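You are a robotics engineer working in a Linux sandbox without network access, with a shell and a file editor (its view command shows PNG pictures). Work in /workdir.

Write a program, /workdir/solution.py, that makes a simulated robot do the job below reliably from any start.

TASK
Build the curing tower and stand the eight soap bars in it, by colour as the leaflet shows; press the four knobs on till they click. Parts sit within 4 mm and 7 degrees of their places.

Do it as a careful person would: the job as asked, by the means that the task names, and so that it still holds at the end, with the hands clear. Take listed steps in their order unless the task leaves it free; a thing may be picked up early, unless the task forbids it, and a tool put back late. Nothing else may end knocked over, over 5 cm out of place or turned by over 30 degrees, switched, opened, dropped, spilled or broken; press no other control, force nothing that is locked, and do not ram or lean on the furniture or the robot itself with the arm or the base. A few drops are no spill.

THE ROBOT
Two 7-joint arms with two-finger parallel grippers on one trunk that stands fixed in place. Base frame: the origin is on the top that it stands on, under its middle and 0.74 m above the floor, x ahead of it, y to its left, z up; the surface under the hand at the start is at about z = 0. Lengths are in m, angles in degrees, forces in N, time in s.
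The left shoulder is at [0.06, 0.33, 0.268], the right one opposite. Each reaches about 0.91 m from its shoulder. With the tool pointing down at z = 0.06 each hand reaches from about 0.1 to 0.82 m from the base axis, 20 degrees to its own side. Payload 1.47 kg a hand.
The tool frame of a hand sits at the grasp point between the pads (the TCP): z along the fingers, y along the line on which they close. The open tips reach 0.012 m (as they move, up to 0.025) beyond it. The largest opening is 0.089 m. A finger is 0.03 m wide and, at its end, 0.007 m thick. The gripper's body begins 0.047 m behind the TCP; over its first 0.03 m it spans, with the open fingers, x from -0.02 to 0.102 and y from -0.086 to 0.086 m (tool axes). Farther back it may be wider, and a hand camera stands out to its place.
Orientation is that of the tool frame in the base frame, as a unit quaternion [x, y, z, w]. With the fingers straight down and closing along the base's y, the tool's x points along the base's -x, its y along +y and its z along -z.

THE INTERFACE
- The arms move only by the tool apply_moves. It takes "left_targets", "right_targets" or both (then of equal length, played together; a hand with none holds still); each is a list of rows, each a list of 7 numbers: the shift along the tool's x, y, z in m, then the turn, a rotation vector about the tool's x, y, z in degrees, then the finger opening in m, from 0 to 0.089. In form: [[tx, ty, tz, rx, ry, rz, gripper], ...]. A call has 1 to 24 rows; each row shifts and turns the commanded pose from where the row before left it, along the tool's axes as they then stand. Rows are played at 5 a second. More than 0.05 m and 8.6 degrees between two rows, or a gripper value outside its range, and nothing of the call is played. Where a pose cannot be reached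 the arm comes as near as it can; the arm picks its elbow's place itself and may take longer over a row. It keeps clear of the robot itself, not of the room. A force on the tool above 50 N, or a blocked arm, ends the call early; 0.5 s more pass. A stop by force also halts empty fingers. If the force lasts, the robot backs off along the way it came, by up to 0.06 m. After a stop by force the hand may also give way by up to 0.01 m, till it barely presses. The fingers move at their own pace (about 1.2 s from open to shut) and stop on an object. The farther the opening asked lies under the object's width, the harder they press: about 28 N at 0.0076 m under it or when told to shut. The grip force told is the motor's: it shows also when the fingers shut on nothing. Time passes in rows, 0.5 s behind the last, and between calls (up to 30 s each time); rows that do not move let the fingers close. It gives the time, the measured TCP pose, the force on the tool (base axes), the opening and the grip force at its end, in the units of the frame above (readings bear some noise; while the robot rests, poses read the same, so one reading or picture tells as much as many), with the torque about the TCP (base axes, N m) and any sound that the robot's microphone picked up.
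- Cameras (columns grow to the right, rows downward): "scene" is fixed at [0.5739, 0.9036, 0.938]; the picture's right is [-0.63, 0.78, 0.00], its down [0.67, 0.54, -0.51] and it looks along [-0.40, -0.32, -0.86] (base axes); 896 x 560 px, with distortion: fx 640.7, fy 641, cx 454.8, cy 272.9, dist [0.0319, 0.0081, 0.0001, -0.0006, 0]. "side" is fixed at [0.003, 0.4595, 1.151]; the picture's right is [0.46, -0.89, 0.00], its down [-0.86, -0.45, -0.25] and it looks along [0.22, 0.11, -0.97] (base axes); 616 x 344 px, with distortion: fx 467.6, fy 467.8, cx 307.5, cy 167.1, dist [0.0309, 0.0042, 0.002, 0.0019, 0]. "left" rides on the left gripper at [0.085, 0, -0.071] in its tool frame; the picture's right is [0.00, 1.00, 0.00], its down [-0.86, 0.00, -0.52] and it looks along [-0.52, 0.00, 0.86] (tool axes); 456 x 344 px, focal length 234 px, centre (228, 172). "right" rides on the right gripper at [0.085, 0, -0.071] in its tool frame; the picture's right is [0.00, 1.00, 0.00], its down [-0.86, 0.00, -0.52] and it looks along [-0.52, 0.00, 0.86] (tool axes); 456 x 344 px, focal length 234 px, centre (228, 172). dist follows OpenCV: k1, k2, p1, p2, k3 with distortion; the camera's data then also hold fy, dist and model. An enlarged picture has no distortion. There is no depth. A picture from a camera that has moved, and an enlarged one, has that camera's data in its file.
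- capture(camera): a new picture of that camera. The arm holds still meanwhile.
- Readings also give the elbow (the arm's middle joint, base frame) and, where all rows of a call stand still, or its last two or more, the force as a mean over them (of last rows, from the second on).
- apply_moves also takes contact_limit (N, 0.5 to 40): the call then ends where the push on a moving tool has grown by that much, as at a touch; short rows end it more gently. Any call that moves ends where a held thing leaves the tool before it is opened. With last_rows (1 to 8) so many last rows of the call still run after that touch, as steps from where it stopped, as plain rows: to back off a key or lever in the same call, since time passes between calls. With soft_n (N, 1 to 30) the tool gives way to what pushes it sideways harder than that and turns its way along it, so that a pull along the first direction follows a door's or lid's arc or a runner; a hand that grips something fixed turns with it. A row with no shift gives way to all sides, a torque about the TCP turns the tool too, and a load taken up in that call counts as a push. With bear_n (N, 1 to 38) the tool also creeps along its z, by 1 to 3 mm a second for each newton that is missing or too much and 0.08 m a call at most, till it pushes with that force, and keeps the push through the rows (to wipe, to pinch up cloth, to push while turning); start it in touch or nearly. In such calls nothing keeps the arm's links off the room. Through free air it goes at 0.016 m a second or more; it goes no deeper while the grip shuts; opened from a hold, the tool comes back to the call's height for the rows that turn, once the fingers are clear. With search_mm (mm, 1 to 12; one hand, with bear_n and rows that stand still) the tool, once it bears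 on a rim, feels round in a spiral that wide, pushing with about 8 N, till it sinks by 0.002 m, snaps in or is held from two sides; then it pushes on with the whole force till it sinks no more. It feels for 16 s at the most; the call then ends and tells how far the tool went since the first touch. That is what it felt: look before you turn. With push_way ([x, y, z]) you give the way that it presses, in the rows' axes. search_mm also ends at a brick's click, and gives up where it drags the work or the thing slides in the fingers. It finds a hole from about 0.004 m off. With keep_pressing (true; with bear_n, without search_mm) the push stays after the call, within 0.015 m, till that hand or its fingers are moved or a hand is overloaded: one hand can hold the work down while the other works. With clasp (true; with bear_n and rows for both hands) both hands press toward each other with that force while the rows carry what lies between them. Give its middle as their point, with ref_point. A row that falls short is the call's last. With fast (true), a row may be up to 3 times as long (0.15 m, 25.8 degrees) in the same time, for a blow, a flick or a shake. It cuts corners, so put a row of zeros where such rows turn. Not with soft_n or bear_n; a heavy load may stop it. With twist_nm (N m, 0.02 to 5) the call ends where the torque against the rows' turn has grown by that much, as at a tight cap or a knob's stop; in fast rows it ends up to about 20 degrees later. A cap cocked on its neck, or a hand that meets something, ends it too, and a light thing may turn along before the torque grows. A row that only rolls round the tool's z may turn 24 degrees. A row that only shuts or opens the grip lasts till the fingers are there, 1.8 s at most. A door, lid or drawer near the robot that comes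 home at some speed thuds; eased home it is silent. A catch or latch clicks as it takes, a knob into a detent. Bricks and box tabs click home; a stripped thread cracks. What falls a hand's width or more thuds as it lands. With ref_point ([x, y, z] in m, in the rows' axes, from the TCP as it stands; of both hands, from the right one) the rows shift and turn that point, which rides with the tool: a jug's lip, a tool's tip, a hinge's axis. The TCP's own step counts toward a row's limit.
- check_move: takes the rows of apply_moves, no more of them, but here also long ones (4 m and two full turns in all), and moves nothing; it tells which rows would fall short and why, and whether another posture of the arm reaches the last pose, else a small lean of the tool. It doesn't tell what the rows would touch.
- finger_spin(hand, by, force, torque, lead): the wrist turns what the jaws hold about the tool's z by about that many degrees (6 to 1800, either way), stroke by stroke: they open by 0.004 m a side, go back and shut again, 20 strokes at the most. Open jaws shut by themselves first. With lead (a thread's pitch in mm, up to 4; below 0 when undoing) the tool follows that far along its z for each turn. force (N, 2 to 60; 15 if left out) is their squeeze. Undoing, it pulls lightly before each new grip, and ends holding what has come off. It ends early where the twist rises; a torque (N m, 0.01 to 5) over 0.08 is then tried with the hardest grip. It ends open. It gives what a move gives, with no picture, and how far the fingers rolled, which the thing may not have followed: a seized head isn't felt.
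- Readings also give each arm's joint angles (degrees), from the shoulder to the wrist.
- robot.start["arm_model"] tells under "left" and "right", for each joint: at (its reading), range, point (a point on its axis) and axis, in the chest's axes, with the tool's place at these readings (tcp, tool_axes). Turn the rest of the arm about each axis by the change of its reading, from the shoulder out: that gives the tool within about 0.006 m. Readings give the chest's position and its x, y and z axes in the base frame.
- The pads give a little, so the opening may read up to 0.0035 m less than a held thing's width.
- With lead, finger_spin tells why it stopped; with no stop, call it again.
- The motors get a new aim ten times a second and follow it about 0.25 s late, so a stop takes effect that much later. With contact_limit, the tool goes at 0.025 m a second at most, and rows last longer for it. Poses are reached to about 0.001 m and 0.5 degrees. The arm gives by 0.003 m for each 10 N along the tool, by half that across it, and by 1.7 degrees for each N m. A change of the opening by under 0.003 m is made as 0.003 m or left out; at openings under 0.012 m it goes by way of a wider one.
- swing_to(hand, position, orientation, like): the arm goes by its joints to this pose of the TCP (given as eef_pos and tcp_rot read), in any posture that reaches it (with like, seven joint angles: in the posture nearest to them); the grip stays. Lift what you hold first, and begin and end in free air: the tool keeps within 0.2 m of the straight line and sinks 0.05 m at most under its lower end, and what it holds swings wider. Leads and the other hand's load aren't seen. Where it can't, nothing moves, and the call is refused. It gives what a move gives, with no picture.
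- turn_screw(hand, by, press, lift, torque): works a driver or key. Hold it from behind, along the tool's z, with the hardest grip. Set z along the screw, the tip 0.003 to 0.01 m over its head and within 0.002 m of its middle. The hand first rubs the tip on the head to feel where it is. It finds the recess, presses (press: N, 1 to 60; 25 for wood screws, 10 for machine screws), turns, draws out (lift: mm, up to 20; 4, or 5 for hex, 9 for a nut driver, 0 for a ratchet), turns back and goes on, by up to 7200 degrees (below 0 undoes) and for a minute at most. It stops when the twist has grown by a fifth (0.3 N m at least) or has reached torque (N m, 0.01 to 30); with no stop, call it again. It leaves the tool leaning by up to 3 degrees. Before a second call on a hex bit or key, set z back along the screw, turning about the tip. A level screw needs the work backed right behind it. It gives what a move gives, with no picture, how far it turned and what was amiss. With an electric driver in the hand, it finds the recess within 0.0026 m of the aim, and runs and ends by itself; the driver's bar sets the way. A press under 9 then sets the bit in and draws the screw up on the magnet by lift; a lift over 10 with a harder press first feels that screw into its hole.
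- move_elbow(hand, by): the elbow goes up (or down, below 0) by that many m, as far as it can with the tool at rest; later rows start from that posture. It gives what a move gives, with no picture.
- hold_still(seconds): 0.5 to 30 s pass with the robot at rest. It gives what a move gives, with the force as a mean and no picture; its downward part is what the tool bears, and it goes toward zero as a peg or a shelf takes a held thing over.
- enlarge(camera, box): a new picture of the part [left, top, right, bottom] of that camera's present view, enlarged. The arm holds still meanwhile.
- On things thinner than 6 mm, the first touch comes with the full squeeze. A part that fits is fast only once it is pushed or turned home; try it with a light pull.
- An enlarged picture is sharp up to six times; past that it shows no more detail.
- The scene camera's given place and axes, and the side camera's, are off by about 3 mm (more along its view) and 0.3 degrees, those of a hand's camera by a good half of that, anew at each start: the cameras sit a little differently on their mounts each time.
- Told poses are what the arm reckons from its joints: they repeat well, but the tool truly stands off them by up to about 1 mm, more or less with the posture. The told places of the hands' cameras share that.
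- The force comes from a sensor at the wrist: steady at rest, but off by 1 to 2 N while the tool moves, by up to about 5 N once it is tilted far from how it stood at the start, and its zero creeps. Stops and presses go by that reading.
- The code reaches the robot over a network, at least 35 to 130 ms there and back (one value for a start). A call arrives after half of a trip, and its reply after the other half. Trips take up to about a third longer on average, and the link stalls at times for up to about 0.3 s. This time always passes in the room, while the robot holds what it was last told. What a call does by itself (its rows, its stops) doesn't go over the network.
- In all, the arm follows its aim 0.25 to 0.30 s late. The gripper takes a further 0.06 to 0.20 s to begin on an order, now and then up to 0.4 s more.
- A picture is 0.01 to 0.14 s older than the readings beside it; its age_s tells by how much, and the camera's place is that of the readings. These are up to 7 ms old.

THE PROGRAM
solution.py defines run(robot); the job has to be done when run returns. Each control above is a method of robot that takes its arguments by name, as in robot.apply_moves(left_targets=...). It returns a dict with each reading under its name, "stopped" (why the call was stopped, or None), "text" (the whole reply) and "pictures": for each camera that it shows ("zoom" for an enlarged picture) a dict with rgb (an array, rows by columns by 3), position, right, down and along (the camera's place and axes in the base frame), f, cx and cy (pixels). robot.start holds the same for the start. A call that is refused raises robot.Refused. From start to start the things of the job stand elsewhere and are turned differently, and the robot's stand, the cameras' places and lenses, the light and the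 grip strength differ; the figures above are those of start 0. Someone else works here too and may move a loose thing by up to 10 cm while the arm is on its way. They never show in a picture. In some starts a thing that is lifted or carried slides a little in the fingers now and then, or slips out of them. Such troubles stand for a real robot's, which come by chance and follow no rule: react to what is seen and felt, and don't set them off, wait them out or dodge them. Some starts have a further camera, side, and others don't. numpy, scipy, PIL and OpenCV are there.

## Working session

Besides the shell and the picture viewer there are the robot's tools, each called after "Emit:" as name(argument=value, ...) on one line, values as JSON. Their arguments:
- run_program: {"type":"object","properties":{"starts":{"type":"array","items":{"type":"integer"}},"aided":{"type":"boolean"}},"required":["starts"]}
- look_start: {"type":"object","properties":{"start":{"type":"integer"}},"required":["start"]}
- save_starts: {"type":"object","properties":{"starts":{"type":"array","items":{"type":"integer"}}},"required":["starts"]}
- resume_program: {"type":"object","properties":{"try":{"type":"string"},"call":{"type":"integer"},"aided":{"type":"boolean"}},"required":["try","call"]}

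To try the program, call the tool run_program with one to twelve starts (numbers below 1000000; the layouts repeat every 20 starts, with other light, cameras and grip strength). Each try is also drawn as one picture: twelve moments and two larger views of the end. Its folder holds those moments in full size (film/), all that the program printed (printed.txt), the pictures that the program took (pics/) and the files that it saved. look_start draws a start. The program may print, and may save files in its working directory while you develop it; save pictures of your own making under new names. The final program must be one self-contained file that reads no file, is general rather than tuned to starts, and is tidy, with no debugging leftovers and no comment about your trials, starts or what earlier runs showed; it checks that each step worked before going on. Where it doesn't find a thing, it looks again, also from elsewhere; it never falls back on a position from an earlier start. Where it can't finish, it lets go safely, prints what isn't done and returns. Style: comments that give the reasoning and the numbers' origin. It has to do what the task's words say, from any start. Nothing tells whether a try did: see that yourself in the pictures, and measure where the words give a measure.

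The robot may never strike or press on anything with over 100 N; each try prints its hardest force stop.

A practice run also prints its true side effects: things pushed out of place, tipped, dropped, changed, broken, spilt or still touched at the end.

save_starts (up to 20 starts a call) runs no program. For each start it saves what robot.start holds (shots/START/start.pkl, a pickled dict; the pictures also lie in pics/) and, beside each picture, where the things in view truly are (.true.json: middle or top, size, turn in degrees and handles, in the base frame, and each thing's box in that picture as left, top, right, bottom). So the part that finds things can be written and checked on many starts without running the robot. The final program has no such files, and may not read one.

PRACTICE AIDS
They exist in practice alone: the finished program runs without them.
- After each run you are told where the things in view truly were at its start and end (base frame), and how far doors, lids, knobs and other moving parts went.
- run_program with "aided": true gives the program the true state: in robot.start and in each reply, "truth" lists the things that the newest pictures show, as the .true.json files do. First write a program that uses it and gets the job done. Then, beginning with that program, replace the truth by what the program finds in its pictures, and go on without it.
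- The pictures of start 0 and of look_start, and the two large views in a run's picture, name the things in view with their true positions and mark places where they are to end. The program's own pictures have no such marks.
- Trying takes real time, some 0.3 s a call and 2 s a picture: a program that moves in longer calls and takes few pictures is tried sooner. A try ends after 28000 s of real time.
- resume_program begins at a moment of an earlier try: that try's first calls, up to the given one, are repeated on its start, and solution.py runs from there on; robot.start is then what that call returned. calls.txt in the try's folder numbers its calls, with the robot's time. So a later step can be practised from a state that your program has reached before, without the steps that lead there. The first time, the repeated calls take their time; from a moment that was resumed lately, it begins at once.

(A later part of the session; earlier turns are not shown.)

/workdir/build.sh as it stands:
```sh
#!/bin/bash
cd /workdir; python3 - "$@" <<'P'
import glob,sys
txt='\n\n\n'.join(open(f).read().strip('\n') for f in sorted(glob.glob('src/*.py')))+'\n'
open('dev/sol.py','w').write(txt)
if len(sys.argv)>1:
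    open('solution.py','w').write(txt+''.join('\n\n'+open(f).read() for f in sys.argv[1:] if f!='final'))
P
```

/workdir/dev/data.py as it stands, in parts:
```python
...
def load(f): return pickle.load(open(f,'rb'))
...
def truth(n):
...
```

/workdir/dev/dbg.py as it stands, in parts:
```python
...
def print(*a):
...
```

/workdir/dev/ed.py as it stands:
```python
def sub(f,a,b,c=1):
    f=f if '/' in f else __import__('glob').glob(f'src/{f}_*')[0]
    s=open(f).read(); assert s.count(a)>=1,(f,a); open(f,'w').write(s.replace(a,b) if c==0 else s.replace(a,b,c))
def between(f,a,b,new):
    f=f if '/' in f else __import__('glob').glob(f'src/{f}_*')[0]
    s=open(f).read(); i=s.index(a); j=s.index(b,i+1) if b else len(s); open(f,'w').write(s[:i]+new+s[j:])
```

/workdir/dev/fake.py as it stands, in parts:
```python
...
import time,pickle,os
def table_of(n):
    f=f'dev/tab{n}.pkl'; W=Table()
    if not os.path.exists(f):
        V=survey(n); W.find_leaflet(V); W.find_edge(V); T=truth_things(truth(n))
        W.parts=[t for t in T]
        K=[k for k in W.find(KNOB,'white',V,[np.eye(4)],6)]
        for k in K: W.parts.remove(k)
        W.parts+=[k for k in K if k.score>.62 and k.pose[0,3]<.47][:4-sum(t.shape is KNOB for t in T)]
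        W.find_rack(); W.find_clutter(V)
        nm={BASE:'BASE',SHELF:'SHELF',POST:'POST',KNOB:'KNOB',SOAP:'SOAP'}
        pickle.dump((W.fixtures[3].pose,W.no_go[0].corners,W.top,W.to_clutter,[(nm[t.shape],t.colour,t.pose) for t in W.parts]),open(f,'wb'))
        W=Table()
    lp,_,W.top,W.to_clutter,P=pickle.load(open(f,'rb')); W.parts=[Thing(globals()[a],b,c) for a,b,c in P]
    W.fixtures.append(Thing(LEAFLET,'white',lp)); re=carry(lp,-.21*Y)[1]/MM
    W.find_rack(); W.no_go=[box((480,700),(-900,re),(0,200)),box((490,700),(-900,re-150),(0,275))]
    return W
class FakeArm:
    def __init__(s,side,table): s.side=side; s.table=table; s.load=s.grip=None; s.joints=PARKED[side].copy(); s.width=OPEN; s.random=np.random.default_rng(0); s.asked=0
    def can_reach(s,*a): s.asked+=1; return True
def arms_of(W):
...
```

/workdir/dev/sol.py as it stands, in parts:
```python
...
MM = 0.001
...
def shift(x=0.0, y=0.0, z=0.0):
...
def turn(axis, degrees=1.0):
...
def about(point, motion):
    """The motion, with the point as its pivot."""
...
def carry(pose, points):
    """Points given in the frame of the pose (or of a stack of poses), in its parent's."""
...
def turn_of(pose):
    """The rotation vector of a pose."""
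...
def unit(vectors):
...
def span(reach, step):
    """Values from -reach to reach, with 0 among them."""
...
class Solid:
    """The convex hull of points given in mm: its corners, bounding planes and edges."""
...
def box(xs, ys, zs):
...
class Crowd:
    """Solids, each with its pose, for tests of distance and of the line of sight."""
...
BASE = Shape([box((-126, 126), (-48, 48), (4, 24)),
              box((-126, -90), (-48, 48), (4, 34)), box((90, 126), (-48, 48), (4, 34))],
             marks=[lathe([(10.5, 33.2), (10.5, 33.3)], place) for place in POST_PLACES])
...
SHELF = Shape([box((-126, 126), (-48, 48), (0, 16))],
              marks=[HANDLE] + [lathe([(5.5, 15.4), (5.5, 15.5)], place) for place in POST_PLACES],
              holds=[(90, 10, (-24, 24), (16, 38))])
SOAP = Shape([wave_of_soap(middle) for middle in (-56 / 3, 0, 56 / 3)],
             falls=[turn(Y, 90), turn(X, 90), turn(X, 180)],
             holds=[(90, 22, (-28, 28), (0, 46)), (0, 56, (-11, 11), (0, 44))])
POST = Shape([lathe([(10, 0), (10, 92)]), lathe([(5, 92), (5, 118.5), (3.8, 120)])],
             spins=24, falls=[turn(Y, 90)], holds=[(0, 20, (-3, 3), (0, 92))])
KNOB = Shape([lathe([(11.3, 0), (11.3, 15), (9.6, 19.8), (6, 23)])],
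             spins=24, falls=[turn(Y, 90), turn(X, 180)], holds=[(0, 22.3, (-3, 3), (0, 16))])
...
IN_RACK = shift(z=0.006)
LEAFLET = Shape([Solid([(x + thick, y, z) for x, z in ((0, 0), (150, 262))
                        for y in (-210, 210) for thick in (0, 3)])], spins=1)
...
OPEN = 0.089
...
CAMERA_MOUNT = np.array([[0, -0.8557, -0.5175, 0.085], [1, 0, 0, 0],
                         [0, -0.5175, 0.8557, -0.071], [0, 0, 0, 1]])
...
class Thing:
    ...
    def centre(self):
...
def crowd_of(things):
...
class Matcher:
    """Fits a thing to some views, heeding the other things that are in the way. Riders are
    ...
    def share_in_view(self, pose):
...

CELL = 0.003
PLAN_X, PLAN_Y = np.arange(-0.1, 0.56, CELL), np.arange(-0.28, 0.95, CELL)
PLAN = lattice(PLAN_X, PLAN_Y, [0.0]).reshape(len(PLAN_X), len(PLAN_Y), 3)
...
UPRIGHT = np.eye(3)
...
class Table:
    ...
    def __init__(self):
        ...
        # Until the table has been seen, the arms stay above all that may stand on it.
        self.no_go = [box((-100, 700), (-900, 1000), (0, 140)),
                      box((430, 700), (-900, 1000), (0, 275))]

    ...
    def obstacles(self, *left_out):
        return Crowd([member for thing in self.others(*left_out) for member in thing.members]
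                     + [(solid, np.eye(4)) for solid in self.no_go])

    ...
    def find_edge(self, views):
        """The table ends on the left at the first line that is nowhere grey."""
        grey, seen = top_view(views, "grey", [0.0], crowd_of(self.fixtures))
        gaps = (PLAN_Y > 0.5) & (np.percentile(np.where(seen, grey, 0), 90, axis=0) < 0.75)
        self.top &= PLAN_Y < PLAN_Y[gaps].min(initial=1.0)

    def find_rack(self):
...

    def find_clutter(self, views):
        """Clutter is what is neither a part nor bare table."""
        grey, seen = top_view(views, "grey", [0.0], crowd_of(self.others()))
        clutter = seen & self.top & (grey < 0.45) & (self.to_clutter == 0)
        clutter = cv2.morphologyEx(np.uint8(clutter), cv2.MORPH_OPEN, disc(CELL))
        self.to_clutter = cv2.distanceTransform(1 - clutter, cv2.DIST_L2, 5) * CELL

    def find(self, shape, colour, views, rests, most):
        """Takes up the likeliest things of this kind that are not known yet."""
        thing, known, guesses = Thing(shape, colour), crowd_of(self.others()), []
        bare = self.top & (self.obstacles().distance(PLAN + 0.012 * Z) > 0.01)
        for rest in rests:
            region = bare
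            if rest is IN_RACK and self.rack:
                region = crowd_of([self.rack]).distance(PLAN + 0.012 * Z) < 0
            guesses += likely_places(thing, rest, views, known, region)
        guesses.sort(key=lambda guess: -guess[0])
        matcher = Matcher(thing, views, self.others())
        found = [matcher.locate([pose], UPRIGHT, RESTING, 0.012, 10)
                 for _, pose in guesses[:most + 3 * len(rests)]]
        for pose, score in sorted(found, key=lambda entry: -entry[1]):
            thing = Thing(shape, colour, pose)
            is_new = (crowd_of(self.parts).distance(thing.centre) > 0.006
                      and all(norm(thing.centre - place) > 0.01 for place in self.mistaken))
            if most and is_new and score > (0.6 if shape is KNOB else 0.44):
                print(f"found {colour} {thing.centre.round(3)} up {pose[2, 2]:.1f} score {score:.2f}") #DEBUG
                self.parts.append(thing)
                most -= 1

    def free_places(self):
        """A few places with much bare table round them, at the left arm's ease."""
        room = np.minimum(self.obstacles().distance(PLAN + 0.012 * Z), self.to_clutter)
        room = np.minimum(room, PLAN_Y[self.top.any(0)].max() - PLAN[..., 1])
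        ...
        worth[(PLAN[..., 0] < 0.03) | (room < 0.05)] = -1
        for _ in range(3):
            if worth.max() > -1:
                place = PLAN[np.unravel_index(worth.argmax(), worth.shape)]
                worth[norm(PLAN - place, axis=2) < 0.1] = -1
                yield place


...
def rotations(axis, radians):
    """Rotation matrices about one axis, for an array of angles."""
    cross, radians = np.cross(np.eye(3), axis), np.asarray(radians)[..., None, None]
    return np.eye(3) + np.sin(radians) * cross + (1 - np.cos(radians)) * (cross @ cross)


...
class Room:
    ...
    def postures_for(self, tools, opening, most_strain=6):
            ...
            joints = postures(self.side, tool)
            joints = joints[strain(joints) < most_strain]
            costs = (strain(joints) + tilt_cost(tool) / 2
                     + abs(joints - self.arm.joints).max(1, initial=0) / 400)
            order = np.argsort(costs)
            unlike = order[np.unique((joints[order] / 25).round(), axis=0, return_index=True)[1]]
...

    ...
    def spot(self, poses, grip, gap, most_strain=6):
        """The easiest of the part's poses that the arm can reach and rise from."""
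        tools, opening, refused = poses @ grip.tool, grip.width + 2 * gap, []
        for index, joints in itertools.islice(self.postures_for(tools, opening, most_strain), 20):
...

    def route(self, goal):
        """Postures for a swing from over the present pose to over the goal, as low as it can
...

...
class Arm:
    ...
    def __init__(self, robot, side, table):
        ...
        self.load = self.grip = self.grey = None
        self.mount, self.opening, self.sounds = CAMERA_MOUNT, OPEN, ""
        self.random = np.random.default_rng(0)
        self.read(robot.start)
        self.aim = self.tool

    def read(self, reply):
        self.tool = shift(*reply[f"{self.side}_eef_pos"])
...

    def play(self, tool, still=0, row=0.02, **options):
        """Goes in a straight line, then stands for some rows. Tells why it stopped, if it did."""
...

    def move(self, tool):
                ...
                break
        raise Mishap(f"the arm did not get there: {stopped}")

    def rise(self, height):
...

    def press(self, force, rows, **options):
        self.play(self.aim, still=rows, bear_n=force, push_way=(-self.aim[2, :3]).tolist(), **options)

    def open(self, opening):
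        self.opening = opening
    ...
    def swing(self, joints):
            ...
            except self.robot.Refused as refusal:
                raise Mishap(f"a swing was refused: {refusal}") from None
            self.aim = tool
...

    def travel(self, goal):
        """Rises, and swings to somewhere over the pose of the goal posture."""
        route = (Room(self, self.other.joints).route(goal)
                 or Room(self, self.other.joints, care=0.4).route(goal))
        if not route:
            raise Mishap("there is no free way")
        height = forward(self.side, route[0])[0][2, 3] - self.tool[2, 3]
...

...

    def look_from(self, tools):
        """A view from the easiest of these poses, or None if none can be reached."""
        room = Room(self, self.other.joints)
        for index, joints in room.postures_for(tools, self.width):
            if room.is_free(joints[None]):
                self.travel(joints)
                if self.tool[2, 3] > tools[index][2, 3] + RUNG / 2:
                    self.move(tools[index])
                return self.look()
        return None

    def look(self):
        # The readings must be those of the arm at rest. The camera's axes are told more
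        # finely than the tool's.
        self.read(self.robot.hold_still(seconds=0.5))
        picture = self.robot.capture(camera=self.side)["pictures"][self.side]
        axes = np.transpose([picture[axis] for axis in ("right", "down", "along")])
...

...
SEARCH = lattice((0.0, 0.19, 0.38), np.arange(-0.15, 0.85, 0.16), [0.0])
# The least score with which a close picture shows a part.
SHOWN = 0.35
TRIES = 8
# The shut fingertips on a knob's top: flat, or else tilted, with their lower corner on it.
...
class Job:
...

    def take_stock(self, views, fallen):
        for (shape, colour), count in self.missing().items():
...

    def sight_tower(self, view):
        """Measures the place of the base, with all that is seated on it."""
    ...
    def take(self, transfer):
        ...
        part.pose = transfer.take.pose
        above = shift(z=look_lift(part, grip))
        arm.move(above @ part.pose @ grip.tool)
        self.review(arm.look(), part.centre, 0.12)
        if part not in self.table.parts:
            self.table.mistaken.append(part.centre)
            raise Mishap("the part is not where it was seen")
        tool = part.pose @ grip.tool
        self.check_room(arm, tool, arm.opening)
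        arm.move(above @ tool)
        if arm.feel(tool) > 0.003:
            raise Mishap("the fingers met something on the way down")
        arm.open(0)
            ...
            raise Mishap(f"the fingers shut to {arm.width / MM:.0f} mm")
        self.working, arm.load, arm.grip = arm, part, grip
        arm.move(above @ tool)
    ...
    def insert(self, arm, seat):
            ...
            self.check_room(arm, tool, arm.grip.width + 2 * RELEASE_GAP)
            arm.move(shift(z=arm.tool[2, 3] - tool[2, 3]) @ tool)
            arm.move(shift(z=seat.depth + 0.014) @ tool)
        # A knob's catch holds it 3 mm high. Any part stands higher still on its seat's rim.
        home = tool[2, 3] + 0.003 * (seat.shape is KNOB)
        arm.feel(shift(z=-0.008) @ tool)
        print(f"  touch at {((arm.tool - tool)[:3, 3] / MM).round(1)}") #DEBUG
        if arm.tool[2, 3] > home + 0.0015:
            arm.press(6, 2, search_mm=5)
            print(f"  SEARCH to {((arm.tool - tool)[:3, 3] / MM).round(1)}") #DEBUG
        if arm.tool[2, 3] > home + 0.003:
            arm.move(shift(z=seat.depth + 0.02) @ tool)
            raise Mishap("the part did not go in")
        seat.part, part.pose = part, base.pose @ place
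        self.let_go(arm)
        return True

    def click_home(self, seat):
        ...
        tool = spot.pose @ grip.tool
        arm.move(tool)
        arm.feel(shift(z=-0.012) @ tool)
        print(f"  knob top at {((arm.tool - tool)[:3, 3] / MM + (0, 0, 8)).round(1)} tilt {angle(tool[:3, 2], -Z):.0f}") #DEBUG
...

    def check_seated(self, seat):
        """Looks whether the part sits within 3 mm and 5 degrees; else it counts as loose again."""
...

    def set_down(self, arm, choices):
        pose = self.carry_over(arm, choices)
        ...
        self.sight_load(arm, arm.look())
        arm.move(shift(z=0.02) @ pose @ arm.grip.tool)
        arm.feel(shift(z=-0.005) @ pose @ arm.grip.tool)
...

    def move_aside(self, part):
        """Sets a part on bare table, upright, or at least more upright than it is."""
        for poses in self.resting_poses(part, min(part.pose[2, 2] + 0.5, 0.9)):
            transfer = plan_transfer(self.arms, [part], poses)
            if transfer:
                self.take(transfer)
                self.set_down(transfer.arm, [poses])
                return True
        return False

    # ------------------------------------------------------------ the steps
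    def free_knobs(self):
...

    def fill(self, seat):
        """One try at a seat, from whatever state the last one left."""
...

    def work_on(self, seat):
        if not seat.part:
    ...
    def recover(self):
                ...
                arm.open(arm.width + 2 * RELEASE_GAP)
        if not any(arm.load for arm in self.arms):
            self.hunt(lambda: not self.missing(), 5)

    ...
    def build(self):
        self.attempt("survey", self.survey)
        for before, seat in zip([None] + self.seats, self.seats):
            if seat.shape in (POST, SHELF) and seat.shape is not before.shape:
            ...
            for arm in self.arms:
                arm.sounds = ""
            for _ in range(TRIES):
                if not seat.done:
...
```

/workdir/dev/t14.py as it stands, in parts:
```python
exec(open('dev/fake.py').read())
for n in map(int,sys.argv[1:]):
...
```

```bash
cd /workdir; cp -r src /tmp/src_c4; python3 - <<'P'
exec(open('dev/ed.py').read())
# ---- table: walls, neighbour, thresholds
sub('e',"CELL = 0.003\n","""# Ahead of the robot and on its right stand walls, about 0.75 and 0.9 m from it.
WALLS = [box((700, 900), (-1000, 1500), (0, 1500)), box((-500, 900), (-1000, -850), (0, 1500))]

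CELL = 0.003
""")
sub('e',"for solid in self.no_go])","for solid in WALLS + self.no_go])")
sub('e',"""        self.no_go = [box((-100, 700), (-900, 1000), (0, 140)),
                      box((430, 700), (-900, 1000), (0, 275))]""","""        self.no_go = [box((-100, 700), (-900, 1400), (0, 140)),
                      box((430, 700), (-900, 1400), (0, 275))]""")
sub('e','''        """The table ends on the left at the first line that is nowhere grey."""''','''        """The table ends on the left at the first line that is nowhere grey. The next table
        bears a plate rack and a leaflet."""''')
sub('e',"""        self.top &= PLAN_Y < PLAN_Y[gaps].min(initial=1.0)
""","""        edge = PLAN_Y[gaps].min(initial=1.0)
        self.top &= PLAN_Y < edge
        self.no_go += [box((150, 700), (edge / MM + 70, 1400), (0, 160)),
                       box((440, 700), (edge / MM + 120, 1400), (0, 275))]
""")
between('e',"    def find_clutter(","    def free_places(",'''    def find_clutter(self, views):
        """Clutter is what is neither a part nor bare table. Later views can only lessen it."""
        grey, seen = top_view(views, "grey", [0.0], crowd_of(self.others()))
        clutter = self.top & (self.to_clutter == 0)
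        clutter &= np.where(seen, grey < 0.45, len(views) == 1)
        clutter = cv2.morphologyEx(np.uint8(clutter), cv2.MORPH_OPEN, disc(CELL))
        self.to_clutter = cv2.distanceTransform(1 - clutter, cv2.DIST_L2, 5) * CELL

    def find(self, shape, colour, views, rests, most, least_score):
        """Takes up the likeliest things of this kind that are not known yet."""
        thing, known, guesses = Thing(shape, colour), crowd_of(self.others()), []
        bare = self.top & (self.obstacles().distance(PLAN + 0.012 * Z) > 0.01)
        for rest in rests:
            region = bare
            if rest is IN_RACK and self.rack:
                region = crowd_of([self.rack]).distance(PLAN + 0.012 * Z) < 0
            guesses += likely_places(thing, rest, views, known, region)
        guesses.sort(key=lambda guess: -guess[0])
        matcher = Matcher(thing, views, self.others())
        found = [matcher.locate([pose], UPRIGHT, RESTING, 0.012, 10)
                 for _, pose in guesses[:most + 3 * len(rests)]]
        # Upside down, a part looks much as it does upright, and it seldom lands so.
        for pose, score in sorted(found, key=lambda entry: 0.15 * (entry[0][2, 2] < -0.5) - entry[1]):
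            thing = Thing(shape, colour, pose)
            is_new = (crowd_of(self.parts).distance(thing.centre) > 0.006
                      and all(norm(thing.centre - place) > 0.01 for place in self.mistaken))
            if most and is_new and score > max(least_score, 0.6 * (shape is KNOB)):
                print(f"found {colour} {thing.centre.round(3)} up {pose[2, 2]:.1f} score {score:.2f}") #DEBUG
                self.parts.append(thing)
                most -= 1

''')
# ---- planning: no check_move, shunned postures
sub('g',"""            joints = joints[strain(joints) < most_strain]
""","""            joints = joints[strain(joints) < most_strain]
            for shunned in self.arm.shunned:
                joints = joints[abs(joints - shunned).max(1, initial=0) > 20]
""")
between('g',"        tools, opening, refused = poses","    def route(",'''        tools, opening = poses @ grip.tool, grip.width + 2 * gap
        for index, joints in itertools.islice(self.postures_for(tools, opening, most_strain), 20):
            if len(self.ladder(joints, opening, 4)) > 4:
                return Spot(poses[index], joints)
        return None

''')
between('h',"    def can_reach(","    def play(",'''    def failure(self, reason):
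        """The posture that the arm was making for is not to be tried again."""
        self.shunned.append(self.goal)
        self.aim = self.tool
        return Mishap(reason)

''')
sub('h',"""        self.aim = self.tool

    def read""","""        self.aim, self.goal, self.shunned = self.tool, self.joints, []

    def read""")
sub('h','''        raise Mishap(f"the arm did not get there: {stopped}")
''','''        raise self.failure(f"the arm did not get there: {stopped}")

    def lower(self, tool):
        """A move down among things, where nothing should be met."""
        if self.play(tool, contact_limit=8):
            self.rise(0.02)
            raise self.failure("the hand met something on its way down")
''')
sub('h','''                raise Mishap(f"a swing was refused: {refusal}") from None''','''                print(f"  REFUSED {self.joints.round().tolist()} {posture.round().tolist()}") #DEBUG
                raise self.failure(f"a swing was refused: {refusal}") from None''')
sub('h','''                self.aim = self.tool
                raise Mishap(f"a swing was stopped''','''                raise self.failure(f"a swing was stopped''')
sub('h','''        route = (Room(self''','''        self.goal = goal
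        route = (Room(self''')
sub('h','raise Mishap("there is no free way")','raise self.failure("there is no free way")')
sub('h','''    def press(self, force, rows, **options):
        self.play(self.aim, still=rows, bear_n=force, push_way=(-self.aim[2, :3]).tolist(), **options)
''','''    def press(self, force, rows, **options):
        down = (-self.aim[2, :3]).tolist()
        return self.play(self.aim, still=rows, bear_n=force, push_way=down, **options) or ""
''')
between('h',"    def look_from(","    def look(",'''    def look_from(self, tools):
        """A view from the easiest of these poses, or None if none can be reached."""
        room = Room(self, self.other.joints)
        for _ in range(3):
            index, joints = next((choice for choice in room.postures_for(tools, self.width)
                                  if room.is_free(choice[1][None])), (None, None))
            if index is None:
                break
            with suppress(Mishap):
                self.travel(joints)
                if self.tool[2, 3] > tools[index][2, 3] + RUNG / 2:
                    self.move(tools[index])
                return self.look()
        return None

''')
# ---- job
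between('i',"    def take_stock(","    def sight_tower(",'''    def take_stock(self, views, fallen, least_score):
        for (shape, colour), count in self.missing().items():
            rests = shape.rests if fallen else shape.rests[:1]
            if shape is POST:
                rests = [IN_RACK] + (rests if fallen else [])
            self.table.find(shape, colour, views, rests, count, least_score)
        self.table.find_rack()
        self.table.find_clutter(self.first_views)

    def survey(self):
        for arm in self.arms:
            arm.rise(max(0.36 - arm.tool[2, 3], 0))
        views = []
        for arm in reversed(self.arms):
            for x, y, bearing in SURVEY[arm.side]:
                views.append(arm.look_from(camera_poses((x, y, 0), 0.43, bearing + span(10, 10)))
                             or arm.look_from(camera_poses((x, y, 0), 0.43, span(170, 20))))
            if arm.side == "right":
                arm.park()
        self.first_views = [view for view in views if view]
        self.table.find_leaflet(self.first_views)
        self.table.find_edge(self.first_views)
        self.take_stock(self.first_views, False, FAINT)
        self.hunt(lambda: not self.missing(), len(SEARCH))

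    def hunt(self, is_done, most_looks):
        """Looks about, from where something was last lost outwards, until it has what it needs.
        Each look is from another side, and a find has to fit the last two or three."""
        near, views = np.clip(self.table.lost_at, SEARCH.min(0), SEARCH.max(0)), []
        bearing = self.working.random.uniform(0, 360)
        targets = [near] * 3 + sorted(SEARCH, key=lambda point: norm(point - near))
        for count, target in enumerate(targets[:most_looks]):
            if is_done():
                break
            bearing += 120
            for spread, arm in itertools.product((40, 170), self.arms):
                arm.other.park()
                if arm.opening < OPEN:
                    arm.open(OPEN)
                view = arm.look_from(camera_poses(target, 0.33, bearing + span(spread, 20), (10, 25)))
                if view:
                    views = views[-2:] + [view]
                    self.review(view, target, 0.2)
                    self.table.find_clutter([view])
                    break
            if len(views) > 1:
                self.take_stock(views, True, FAINT if count == 2 else CLEAR)
        return is_done()

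    def review(self, view, middle, radius):
        """Brings the loose parts near a point up to date, and forgets those that are gone.
        Gives those."""
        gone = []
        for part in self.loose(self.table.parts):
            matcher = Matcher(part, [view], self.table.others(part))
            distance = norm((part.centre - middle)[:2])
            if distance > radius or matcher.share_in_view(part.pose) < 0.5:
                continue
            pose, score = matcher.locate([part.pose], UPRIGHT, RESTING, 0.008, 8)
            if score < 0.75 and distance < MM:
                pose, score = matcher.follow(pose, UPRIGHT, np.divide(RESTING, 3), ((0.025, 30),))
            print(f"  review {part.colour} {distance:.2f} share {matcher.share_in_view(part.pose):.2f} score {score:.2f} moved {((pose - part.pose)[:2, 3] / MM).round(1)}") #DEBUG
            if score < SHOWN:
                print(f"  LOST {part.colour} {part.centre.round(3)} {score:.2f}") #DEBUG
                self.table.lose(part)
                gone.append(part)
            elif distance < MM or score > matcher.scores(part.pose)[0] + 0.3:
                part.pose = pose
        return gone

    def sight_load(self, arm, view):
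        """Measures how the part sits in the hand. It may have slid down between the pads, and
        turned about them if it was knocked; the less of that explains the picture, the better.
        Its colour is weak in the hand's shade, so edges of any kind count as well."""
        part, closing = arm.load, arm.tool[:3, 1]
        part.pose = arm.tool @ inv(arm.grip.tool)
        down, pads = unit(closing * closing[2] - Z), carry(arm.tool, 0.012 * Z)
        axes = np.array([down, np.cross(closing, down), closing])
        by_edges, by_colour = [Matcher(Thing(part.shape, colour, part.pose), [view], self.table.others(part))
                               for colour in ("any", part.colour)]
        found = []
        for swing in (0, 8, -8, 16, -16, 24, -24):
            if found and not arm.knocks and max(score for score, _ in found) > 0.8:
                break
            for slide in np.arange(-0.004 * bool(arm.knocks), 0.017, 0.004):
                guess = shift(*slide * down) @ about(pads, turn(closing, swing)) @ part.pose
                pose = by_edges.fit(guess, axes, (2, 0.7, 0.2, 0.1, 0.1, 1 + abs(swing) / 4), 0.002)
                slid = abs(carry(pose, part.shape.centre) - carry(guess, part.shape.centre)) @ abs(down)
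                doubt = 10 * (abs(slide) + slid) + 0.03 * abs(swing) ** 0.7
                found.append((by_edges.scores(pose)[0] + by_colour.scores(pose)[0] - doubt, pose))
        score, pose = max(found, key=lambda entry: entry[0])
        print(f"  load score {score:.2f} shift {(axes @ (carry(pose, part.shape.centre) - part.centre) / MM).round(1)} turn {(axes @ turn_of(pose @ inv(part.pose)))[2].round(1)}") #DEBUG
        part.pose, arm.grip = pose, Grip(inv(pose) @ arm.tool, arm.grip.width)

''')
sub('i',"""# The least score with which a close picture shows a part.
SHOWN = 0.35
""","""# Shares of its outline that pictures must show: for a part to count as still there, to be
# taken up as a find, and to be taken up where look-alikes (cake, plates) may be in view.
SHOWN, FAINT, CLEAR = 0.35, 0.44, 0.6
""")
between('i',"        above = shift(z=look_lift(part, grip))","        tool = part.pose @ grip.tool\n",'''        above = shift(z=look_lift(part, grip))
        arm.lower(above @ part.pose @ grip.tool)
        gone = self.review(arm.look(), part.centre, 0.15)
        if part in gone:
            self.table.mistaken.append(part.centre)
        if gone:
            raise Mishap("a part is not where it was seen")
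''')
sub('i',"""            raise Mishap("the fingers met something on the way down")""","""            raise arm.failure("the fingers met something on the way down")""")
sub('i',"self.working, arm.load, arm.grip = arm, part, grip","self.working, arm.load, arm.grip, arm.knocks = arm, part, grip, 0")
sub('h',"self.mount, self.opening, self.sounds = CAMERA_MOUNT, OPEN, \"\"","self.mount, self.opening, self.sounds, self.knocks = CAMERA_MOUNT, OPEN, \"\", 0")
sub('h','''            self.rise(0.02)
            raise self''','''            self.knocks += 1
            self.rise(0.02)
            raise self''')
between('i',"            arm.move(shift(z=arm.tool[2, 3] - tool[2, 3]) @ tool)","        seat.part, part.pose = part,",'''            arm.move(shift(z=arm.tool[2, 3] - tool[2, 3]) @ tool)
            arm.lower(shift(z=seat.depth + 0.014) @ tool)
        # A knob's catch holds it 3 mm high. Any part stands higher still on its seat's rim.
        home = tool[2, 3] + 0.003 * (seat.shape is KNOB)
        arm.feel(shift(z=-0.008) @ tool)
        print(f"  touch at {((arm.tool - tool)[:3, 3] / MM).round(1)}") #DEBUG
        if arm.tool[2, 3] > home + 0.0015:
            # If the seat is felt all round, some height is allowed for a slide that was not seen.
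            is_in = "sank" in arm.press(6, 2, search_mm=5)
            print(f"  SEARCH {is_in} to {((arm.tool - tool)[:3, 3] / MM).round(1)}") #DEBUG
            if arm.tool[2, 3] > home + 0.002 + 0.4 * seat.depth * is_in:
                arm.knocks += 1
                arm.rise(seat.depth + 0.015)
                raise Mishap("the part did not go in")
''')
sub('i',"""        arm.move(tool)
        arm.feel(shift(z=-0.012)""","""        arm.lower(tool)
        arm.feel(shift(z=-0.012)""")
between('i',"    def check_seated(","    def set_down(",'''    def seat_views(self, part):
        """Views of a seated part, one after another. A bar's lean shows only from its broad
        side, best over the bars before it."""
        arm = self.working
        if part.shape is not SOAP:
            yield arm.look()
        ahead = np.degrees(np.arctan2(*self.known(BASE, "wood")[0].pose[1::-1, 0]))
        for bearing in (0, 180, 90):
            view = arm.look_from(camera_poses(part.centre, 0.16 + part.shape.radius,
                                              ahead + bearing + span(30, 15), (25, 40), above=12))
            if view:
                yield view

    def check_seated(self, seat):
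        """Looks whether the part sits within 3 mm and 5 degrees. If a first view leaves doubt,
        more are taken; if they agree that it does not, the part counts as loose again."""
        part, views = seat.part, []
        for view in self.seat_views(part):
            self.sight_tower(view)
            views.append(view)
            matcher = Matcher(part, views, self.table.others(part))
            pose, score = matcher.follow(part.pose, part.pose[:3, [1, 2, 0]].T,
                                         (2, 1.5, 1, 1, 1, 3), ((0.01, 20),))
            off = inv(part.pose) @ pose
            askew = norm(carry(off, part.shape.centre) - part.shape.centre) > 0.003 or norm(turn_of(off)) > 5
            print(f"  seated score {matcher.scores(part.pose)[0]:.2f} {score:.2f} off {((carry(off, part.shape.centre) - part.shape.centre) / MM).round(1)} {turn_of(off).round(1)}") #DEBUG
            if score > CLEAR and not askew:
                return
        if score < SHOWN:
            seat.part = None
            self.table.lose(part)
            raise Mishap("the part is not in its seat")
        if askew and score > matcher.scores(part.pose)[0] + 0.1:
            seat.part, part.pose = None, pose
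            raise Mishap("the part sits askew")

    def resting_poses(self, part, least_upright=-2.0):
        """Sets of poses in which the part could be set down on bare table, upright first. One
        that lies is laid across the arm's reach, so that the hand can lean to either end."""
        for rest in part.shape.rests:
            for place in self.table.free_places() if rest[2, 2] > least_upright else ():
                yaws = [0] if part.shape.round else range(0, 180, 30)
                if abs(rest[2, 2]) < 0.5:
                    yaws = np.degrees(np.arctan2(*(place - SHOULDERS["left"])[1::-1])
                                      - np.arctan2(*rest[1::-1, 2])) + (60, 90, 120, -60, -90, -120)
                yield np.vstack([shift(*place) @ turn(Z, yaw) @ rest @ part.shape.spins for yaw in yaws])

''')
sub('i',"arm.move(shift(z=0.02) @ pose @ arm.grip.tool)","arm.lower(shift(z=0.02) @ pose @ arm.grip.tool)")
between('i',"    def move_aside(","    # ---",'''    def move_aside(self, part):
        """Sets a part on bare table, as upright as one grip can bring it."""
        for poses in self.resting_poses(part, part.pose[2, 2] - 0.5):
            transfer = plan_transfer(self.arms, [part], poses)
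            if transfer:
                self.take(transfer)
                self.set_down(transfer.arm, [poses])
                return True
        return False

''')
between('i',"    def fill(","    def work_on(",'''    def in_the_way(self, seat):
        """The loose parts that lie in or on the seat."""
        room = Crowd([(solid, shift(z=lift) @ self.goals(seat)[0])
                      for solid in seat.shape.solids for lift in (0, 0.02)])
        return [part for part in self.loose(self.table.parts)
                if room.distance(carry(part.pose, part.shape.skin)).min() < 0.002]

    def fill(self, seat):
        """One try at a seat, from whatever state the last one left."""
        def at_hand():
            return self.known(BASE, "wood") and self.loose(self.known(seat.shape, seat.colour))

        arm = next((arm for arm in self.arms if arm.load), None)
        if arm is None:
            if not self.hunt(at_hand, len(SEARCH) + 3):
                self.table.mistaken = []
                raise Mishap("the part is not to be found")
            parts = self.in_the_way(seat) or at_hand()
            transfer = plan_transfer(self.arms, [part for part in parts if part in at_hand()], self.goals(seat))
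            if not transfer:
                if not any(self.move_aside(part) for part in parts):
                    raise Mishap("the hand cannot get at the part")
                return
            self.take(transfer)
            arm = transfer.arm
        suits = (arm.load.shape, arm.load.colour) == (seat.shape, seat.colour)
        if not (suits and arm.knocks < 2 and not self.in_the_way(seat) and self.insert(arm, seat)):
            self.set_down(arm, self.resting_poses(arm.load))

''')
sub('i',"""        self.attempt("survey", self.survey)
""","""        for _ in range(3):
            if not self.first_views:
                self.attempt("survey", self.survey)
""")
sub('i',"""                arm.sounds = ""
""","""                arm.sounds, arm.shunned = "", []
""")
sub('i',"if not any(arm.load for arm in self.arms):\n            self.hunt(lambda: not self.missing(), 5)","if self.first_views and not any(arm.load for arm in self.arms):\n            self.hunt(lambda: not self.missing(), 6)")
sub('dev/fake.py',"s.asked=0","s.asked=0; s.shunned=[]")
P
./build.sh dev/dbg.py; python3 -c "
import sys; sys.path.insert(0,'dev'); import sol"; python3 dev/t14.py 22 23
```

```text
Traceback (most recent call last):
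  File "/workdir/dev/t14.py", line 3, in <module>
    W=table_of(n); A=arms_of(W); base=[t for t in W.parts if t.shape is BASE][0]; seated=[]; line=f'{n}:'; T0=time.time()
  File "<string>", line 8, in table_of
TypeError: Table.find() missing 1 required positional argument: 'least_score'
```

```bash
cd /workdir; python3 - <<'P'
exec(open('dev/ed.py').read())
sub('e','''    def find_clutter(self, views):
        """Clutter is what is neither a part nor bare table. Later views can only lessen it."""''','''    def find_clutter(self, views, unseen=False):
        """Clutter is what is neither a part nor bare table; later views can only lessen it.
        unseen tells whether it stays where these views show nothing."""''')
sub('e',"len(views) == 1)","unseen)")
sub('i',"self.table.find_clutter([view])","self.table.find_clutter([view], unseen=True)")
between('dev/fake.py',"def table_of","class FakeArm",'''def table_of(n):
    f=f'dev/tab{n}.pkl'; W=Table()
    if not os.path.exists(f):
        V=survey(n); W.find_leaflet(V); W.find_edge(V); T=truth_things(truth(n))
        W.parts=[t for t in T]
        W.find(KNOB,'white',V,[np.eye(4)],4-sum(t.shape is KNOB for t in T),.5)
        W.find_rack(); W.find_clutter(V)
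        nm={BASE:'BASE',SHELF:'SHELF',POST:'POST',KNOB:'KNOB',SOAP:'SOAP'}
        pickle.dump((W.fixtures[3].pose,[s.corners for s in W.no_go],W.top,W.to_clutter,[(nm[t.shape],t.colour,t.pose) for t in W.parts]),open(f,'wb'))
        W=Table()
    lp,ng,W.top,W.to_clutter,P=pickle.load(open(f,'rb')); W.parts=[Thing(globals()[a],b,c) for a,b,c in P]
    W.fixtures.append(Thing(LEAFLET,'white',lp))
    W.find_rack(); W.no_go=[Solid(c/MM) for c in ng]
    return W
''')
P
rm -f dev/tab*.pkl; ./build.sh dev/dbg.py; (python3 dev/t14.py $(seq 20 29) > /tmp/a.txt 2>&1 &  python3 dev/t14.py $(seq 30 39) > /tmp/b.txt 2>&1; wait); cat /tmp/a.txt /tmp/b.txt | cut -c1-330
```

```text
Still running in the background as job /tmp/bash_jobs.1000/5250cb7257bd (pid 4522).
```

```bash
cat /tmp/a.txt /tmp/b.txt | grep -v ^found | cut -c1-400; uptime
```

```text
20: pu:t15 po:t8 kn:[5s] kn:[11s] kn:t15[24s] kn:t23[29s] pi:L pi:L ye:t15L | 88s asked 0
21: pu:t15 gr:t15 gr:t15 pu:t30[4s] po:t8 kn:[4s] ye:L pi:L pi:L ye:t15 | 33s asked 0
22: gr:t15 gr:t15 pu:t15 po:t15 po:t8 kn:[9s] kn:[6s] kn:t8[5s] kn:t15[29s] pi:L pi:L ye:t15 | 62s asked 0
23: pu:t15 gr:t15 gr:t15 po:t8[5s] kn:[8s] kn:t8[6s] kn:t8[8s] pi:L pi:L ye:t15 | 41s asked 0
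24: gr:t15 pu:t15 po:t8 kn:[5s] kn:[5s] kn:s2.4[50s] kn:t15s2.7[45s] pi:L pi:L ye:t15 | 123s asked 0
25: pu:t15 gr:t15 po:t8[4s] po:t8 kn:[4s] kn:[6s] kn:t8v1[r5s][13s] kn:t30[38s] pi:L pi:t15L ye:s2.5[7s] | 94s asked 0
26: pu:t15 gr:t15 gr:t15 pu:t15Ls2.5 po:t7 kn:[5s] kn:[5s] kn:t8[6s] kn:t23[26s] pi:t15L pi:L | 62s asked 0
30: pu:t15 gr:t15 gr:t15 pu:t30 po:t8[4s] kn:v2[8s] kn:[21s] kn:t8[14s] kn:t8[11s] pi:L pi:L | 76s asked 0
31: pu:t15 gr:t15 gr:t15 pu:t15 po:t8 kn:[3s] kn:t15[15s] kn-none pi:L pi:L | 35s asked 0
32: pu:t15 gr:t15 gr:t15 pu:t30 po:t8 kn:[4s] kn:t8[9s] kn:Rt15v2v3[r6s][37s] pi:t15L pi:L | 72s asked 0
33: pu:t15 gr:t15 gr:t15 pu:t15 po:t8[3s] kn:[7s] kn:[5s] kn:t15[26s] kn:t8!noroute!noroute[9s] ye:L pi:L pi:L ye:L | 64s asked 0
34: pu:t15 po:t8 kn:[6s] kn:t15v2v3[76s] kn:t15[29s] kn:t30[35s] pi:L pi:L ye:L | 167s asked 0
35: pu:t15 gr:t15 pu:t15 po:t15[5s] kn:t8 kn:[5s] kn:[6s] kn:t23[22s] pi:L pi:L ye:t30 | 60s asked 0
36: gr:t15 gr:t15 pu:t15 po:t8 kn:[5s] kn:[5s] kn:t8[3s] kn:t15[20s] pi:L pi:L ye:t15 | 53s asked 0
 07:25:54 up  2:51,  0 users,  load average: 3.24, 2.87, 1.75
```

```bash
cd /workdir; kill -- -$(cat /tmp/bash_jobs.1000/5250cb7257bd/pid); export OMP_NUM_THREADS=1 OPENBLAS_NUM_THREADS=1; python3 -m cProfile -o /tmp/p.out dev/t14.py 20; python3 -c "
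import pstats; pstats.Stats('/tmp/p.out').sort_stats('cumtime').print_stats(22)" | tail -26 | cut -c1-150; python3 -c "
import sys; sys.path.insert(0,'dev')
from sol import *
for s in (SOAP,POST,KNOB,SHELF): print(len(grips_of(s)))
print([len(x) for x in hand_skin(34)])"
```

```text
20: pu:t15 po:t8 kn:[4s] kn:[4s] kn:t15[10s] kn:t23[11s] pi:L pi:L ye:t15L | 45s asked 0

   ncalls  tottime  percall  cumtime  percall filename:lineno(function)
    387/1    0.010    0.000   46.379   46.379 {built-in method builtins.exec}
        1    0.016    0.016   46.379   46.379 dev/t14.py:1(<module>)
       17    0.755    0.044   38.532    2.267 /workdir/dev/sol.py:989(plan_transfer)
     1928    0.083    0.000   15.104    0.008 /workdir/dev/sol.py:940(open_poses)
     1928    0.609    0.000   14.862    0.008 /workdir/dev/sol.py:873(hand_fits)
      218    0.014    0.000   14.383    0.066 /workdir/dev/sol.py:945(spot)
     8278    0.486    0.000   13.683    0.002 /workdir/dev/sol.py:866(distance)
    12986   10.515    0.001   12.825    0.001 /workdir/dev/sol.py:119(distance)
     3288    2.710    0.001   11.541    0.004 /workdir/dev/sol.py:736(postures)
      358    0.249    0.001   10.691    0.030 /workdir/dev/sol.py:921(postures_for)
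    78882    2.580    0.000    8.820    0.000 /workdir/dev/sol.py:716(rotations)
      208    0.074    0.000    7.107    0.034 /workdir/dev/sol.py:908(ladder)
       34    0.007    0.000    6.759    0.199 /workdir/dev/sol.py:953(route)
     1517    0.172    0.000    5.513    0.004 /workdir/dev/sol.py:885(arm_fits)
        4    1.622    0.406    4.941    1.235 /workdir/dev/sol.py:822(grips_of)
   617786    3.619    0.000    3.619    0.000 {method 'reduce' of 'numpy.ufunc' objects}
      676    0.020    0.000    3.007    0.004 /workdir/dev/sol.py:898(is_free)
     2814    0.527    0.000    2.640    0.001 /workdir/dev/sol.py:722(forward)
   120014    0.965    0.000    2.364    0.000 /workdir/dev/sol.py:848(tilt_cost)
     1517    0.921    0.001    2.348    0.002 /workdir/dev/sol.py:776(self_clearance)


1502
1242
2625
1207
[214, 354]
```

```bash
cd /workdir; python3 - <<'P'
exec(open('dev/ed.py').read())
sub('f',"""    cross, radians = np.cross(np.eye(3), axis), np.asarray(radians)[..., None, None]
""","""    x, y, z = axis
    cross, radians = np.array([[0, -z, y], [z, 0, -x], [-y, x, 0]]), np.asarray(radians)[..., None, None]
""")
P
./build.sh dev/dbg.py
cat > dev/t22.py <<'E'
# fallen parts: can the planner bring them home?
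exec(open('dev/fake.py').read())
def job_of(n):
    J=Job.__new__(Job); J.table=table_of(n); J.arms=arms_of(J.table); J.seats=seats_in_order(); return J
def setup(n,k,rest,seed):
    J=job_of(n); W=J.table; rng=np.random.default_rng(seed)
    for s in J.seats[:k]:
        c=J.loose(J.known(s.shape,s.colour))
        if c: s.part=c[0]; c[0].pose=J.goals(s)[0]
    seat=J.seats[k]; c=J.loose(J.known(seat.shape,seat.colour)); part=c[rng.integers(len(c))]
    for o in c:
        if o is not part: o.colour='x'
    R=Room(J.arms[0]); R.solids=W.obstacles(part); p0=part.centre
    for i in range(500):
        P=shift(*(p0[:2]+rng.normal(0,.03+i*1e-4,2)))@turn(Z,rng.uniform(0,360))@part.shape.rests[rest]
        pts=carry(P,part.shape.skin); pts=pts[pts[:,2]>.006]
        if R.distance(pts).min()>.002: break
    part.pose=P; return J,seat,part
def solve(J,seat,part):
    line=''
    for step in range(4):
        t0=time.time(); tr=plan_transfer(J.arms,[part],J.goals(seat))
        if tr: return line+f' HOME({tr.arm.side[0]} {time.time()-t0:.0f}s)'
        line+=f' no({time.time()-t0:.0f}s)'; t0=time.time()
        for poses in J.resting_poses(part,part.pose[2,2]-.5):
            tr=plan_transfer(J.arms,[part],poses)
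            if tr: part.pose=tr.put.pose; line+=f' aside up={part.pose[2,2]:.0f}({time.time()-t0:.0f}s)'; break
        else: return line+f' STUCK({time.time()-t0:.0f}s)'
    return line+' LOOP'
if __name__=='__main__':
    k,rest=int(sys.argv[1]),int(sys.argv[2])
    for n in map(int,sys.argv[3:]):
        J,seat,part=setup(n,k,rest,n); print(n,seat.name,part.centre.round(3),part.pose[:3,2].round(1),solve(J,seat,part),flush=True)
E
export OMP_NUM_THREADS=1 OPENBLAS_NUM_THREADS=1; (timeout 280 python3 dev/t22.py 2 1 $(seq 20 35) > /tmp/a.txt 2>&1 &  timeout 280 python3 dev/t22.py 5 1 $(seq 20 35) > /tmp/b.txt 2>&1; wait); cat /tmp/a.txt /tmp/b.txt | grep -v ^found
```

```text
20 green bar [0.06 0.78 0.01] [0.7 0.7 0. ]  no(3s) aside up=1(1s) HOME(l 0s)
21 green bar [0.07 0.56 0.01] [-0.2 -1.   0. ]  no(1s) aside up=0(21s) no(2s) aside up=0(6s) HOME(l 1s)
22 green bar [0.19 0.74 0.01] [ 1.  -0.1  0. ]  no(1s) aside up=1(0s) HOME(l 0s)
23 green bar [0.2  0.76 0.01] [0.7 0.7 0. ]  no(1s) aside up=0(5s) HOME(l 0s)
24 green bar [0.09 0.73 0.01] [-0.9 -0.5  0. ]  HOME(l 0s)
25 green bar [0.18 0.55 0.01] [0.2 1.  0. ]  no(1s) aside up=0(5s) HOME(l 1s)
26 green bar [0.   0.52 0.01] [0.9 0.4 0. ]  no(1s) aside up=1(0s) HOME(l 0s)
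27 green bar [0.12 0.7  0.01] [ 0.2 -1.   0. ]  HOME(l 1s)
28 green bar [0.08 0.66 0.01] [ 0.1 -1.   0. ]  no(1s) aside up=1(2s) HOME(l 0s)
29 green bar [0.09 0.69 0.01] [-1.  -0.1  0. ]  HOME(l 0s)
30 green bar [0.14 0.61 0.01] [0.8 0.5 0. ]  no(1s) aside up=0(7s) HOME(l 2s)
31 green bar [0.15 0.74 0.01] [-0.5 -0.9  0. ]  no(2s) aside up=1(2s) HOME(l 0s)
32 green bar [0.14 0.5  0.01] [ 1.  -0.2  0. ]  HOME(l 2s)
33 green bar [0.12 0.52 0.01] [ 0.8 -0.5  0. ]  no(1s) aside up=1(2s) HOME(l 0s)
34 green bar [0.13 0.76 0.01] [0. 1. 0.]  no(1s) STUCK(16s)
35 green bar [0.07 0.57 0.01] [ 0.9 -0.4  0. ]  HOME(l 0s)
20 post [0.15 0.14 0.01] [-0.7 -0.7  0. ]  no(10s) aside up=0(16s) HOME(l 8s)
21 post [0.15 0.05 0.01] [ 0.1 -1.   0. ]  no(11s) aside up=0(19s) HOME(l 9s)
22 post [0.33 0.06 0.01] [0.3 1.  0. ]  HOME(l 6s)
23 post [0.11 0.18 0.01] [0.9 0.4 0. ]  HOME(l 5s)
24 post [0.14 0.12 0.01] [0.6 0.8 0. ]  HOME(l 9s)
25 post [ 0.3  -0.07  0.01] [-0.3 -1.   0. ]  no(8s) aside up=0(19s) HOME(l 4s)
26 post [ 0.17 -0.01  0.01] [-0.2 -1.   0. ]  HOME(l 7s)
27 post [0.15 0.14 0.01] [-0.6  0.8  0. ]  no(11s) aside up=0(20s) HOME(l 5s)
28 post [0.29 0.05 0.01] [-0.3  1.   0. ]  no(8s) aside up=0(14s) HOME(l 5s)
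29 post [0.15 0.06 0.01] [0.4 0.9 0. ]  no(9s) aside up=0(13s) HOME(l 6s)
30 post [0.31 0.05 0.01] [-0.7 -0.8  0. ]  no(8s) aside up=0(14s) HOME(l 6s)
```

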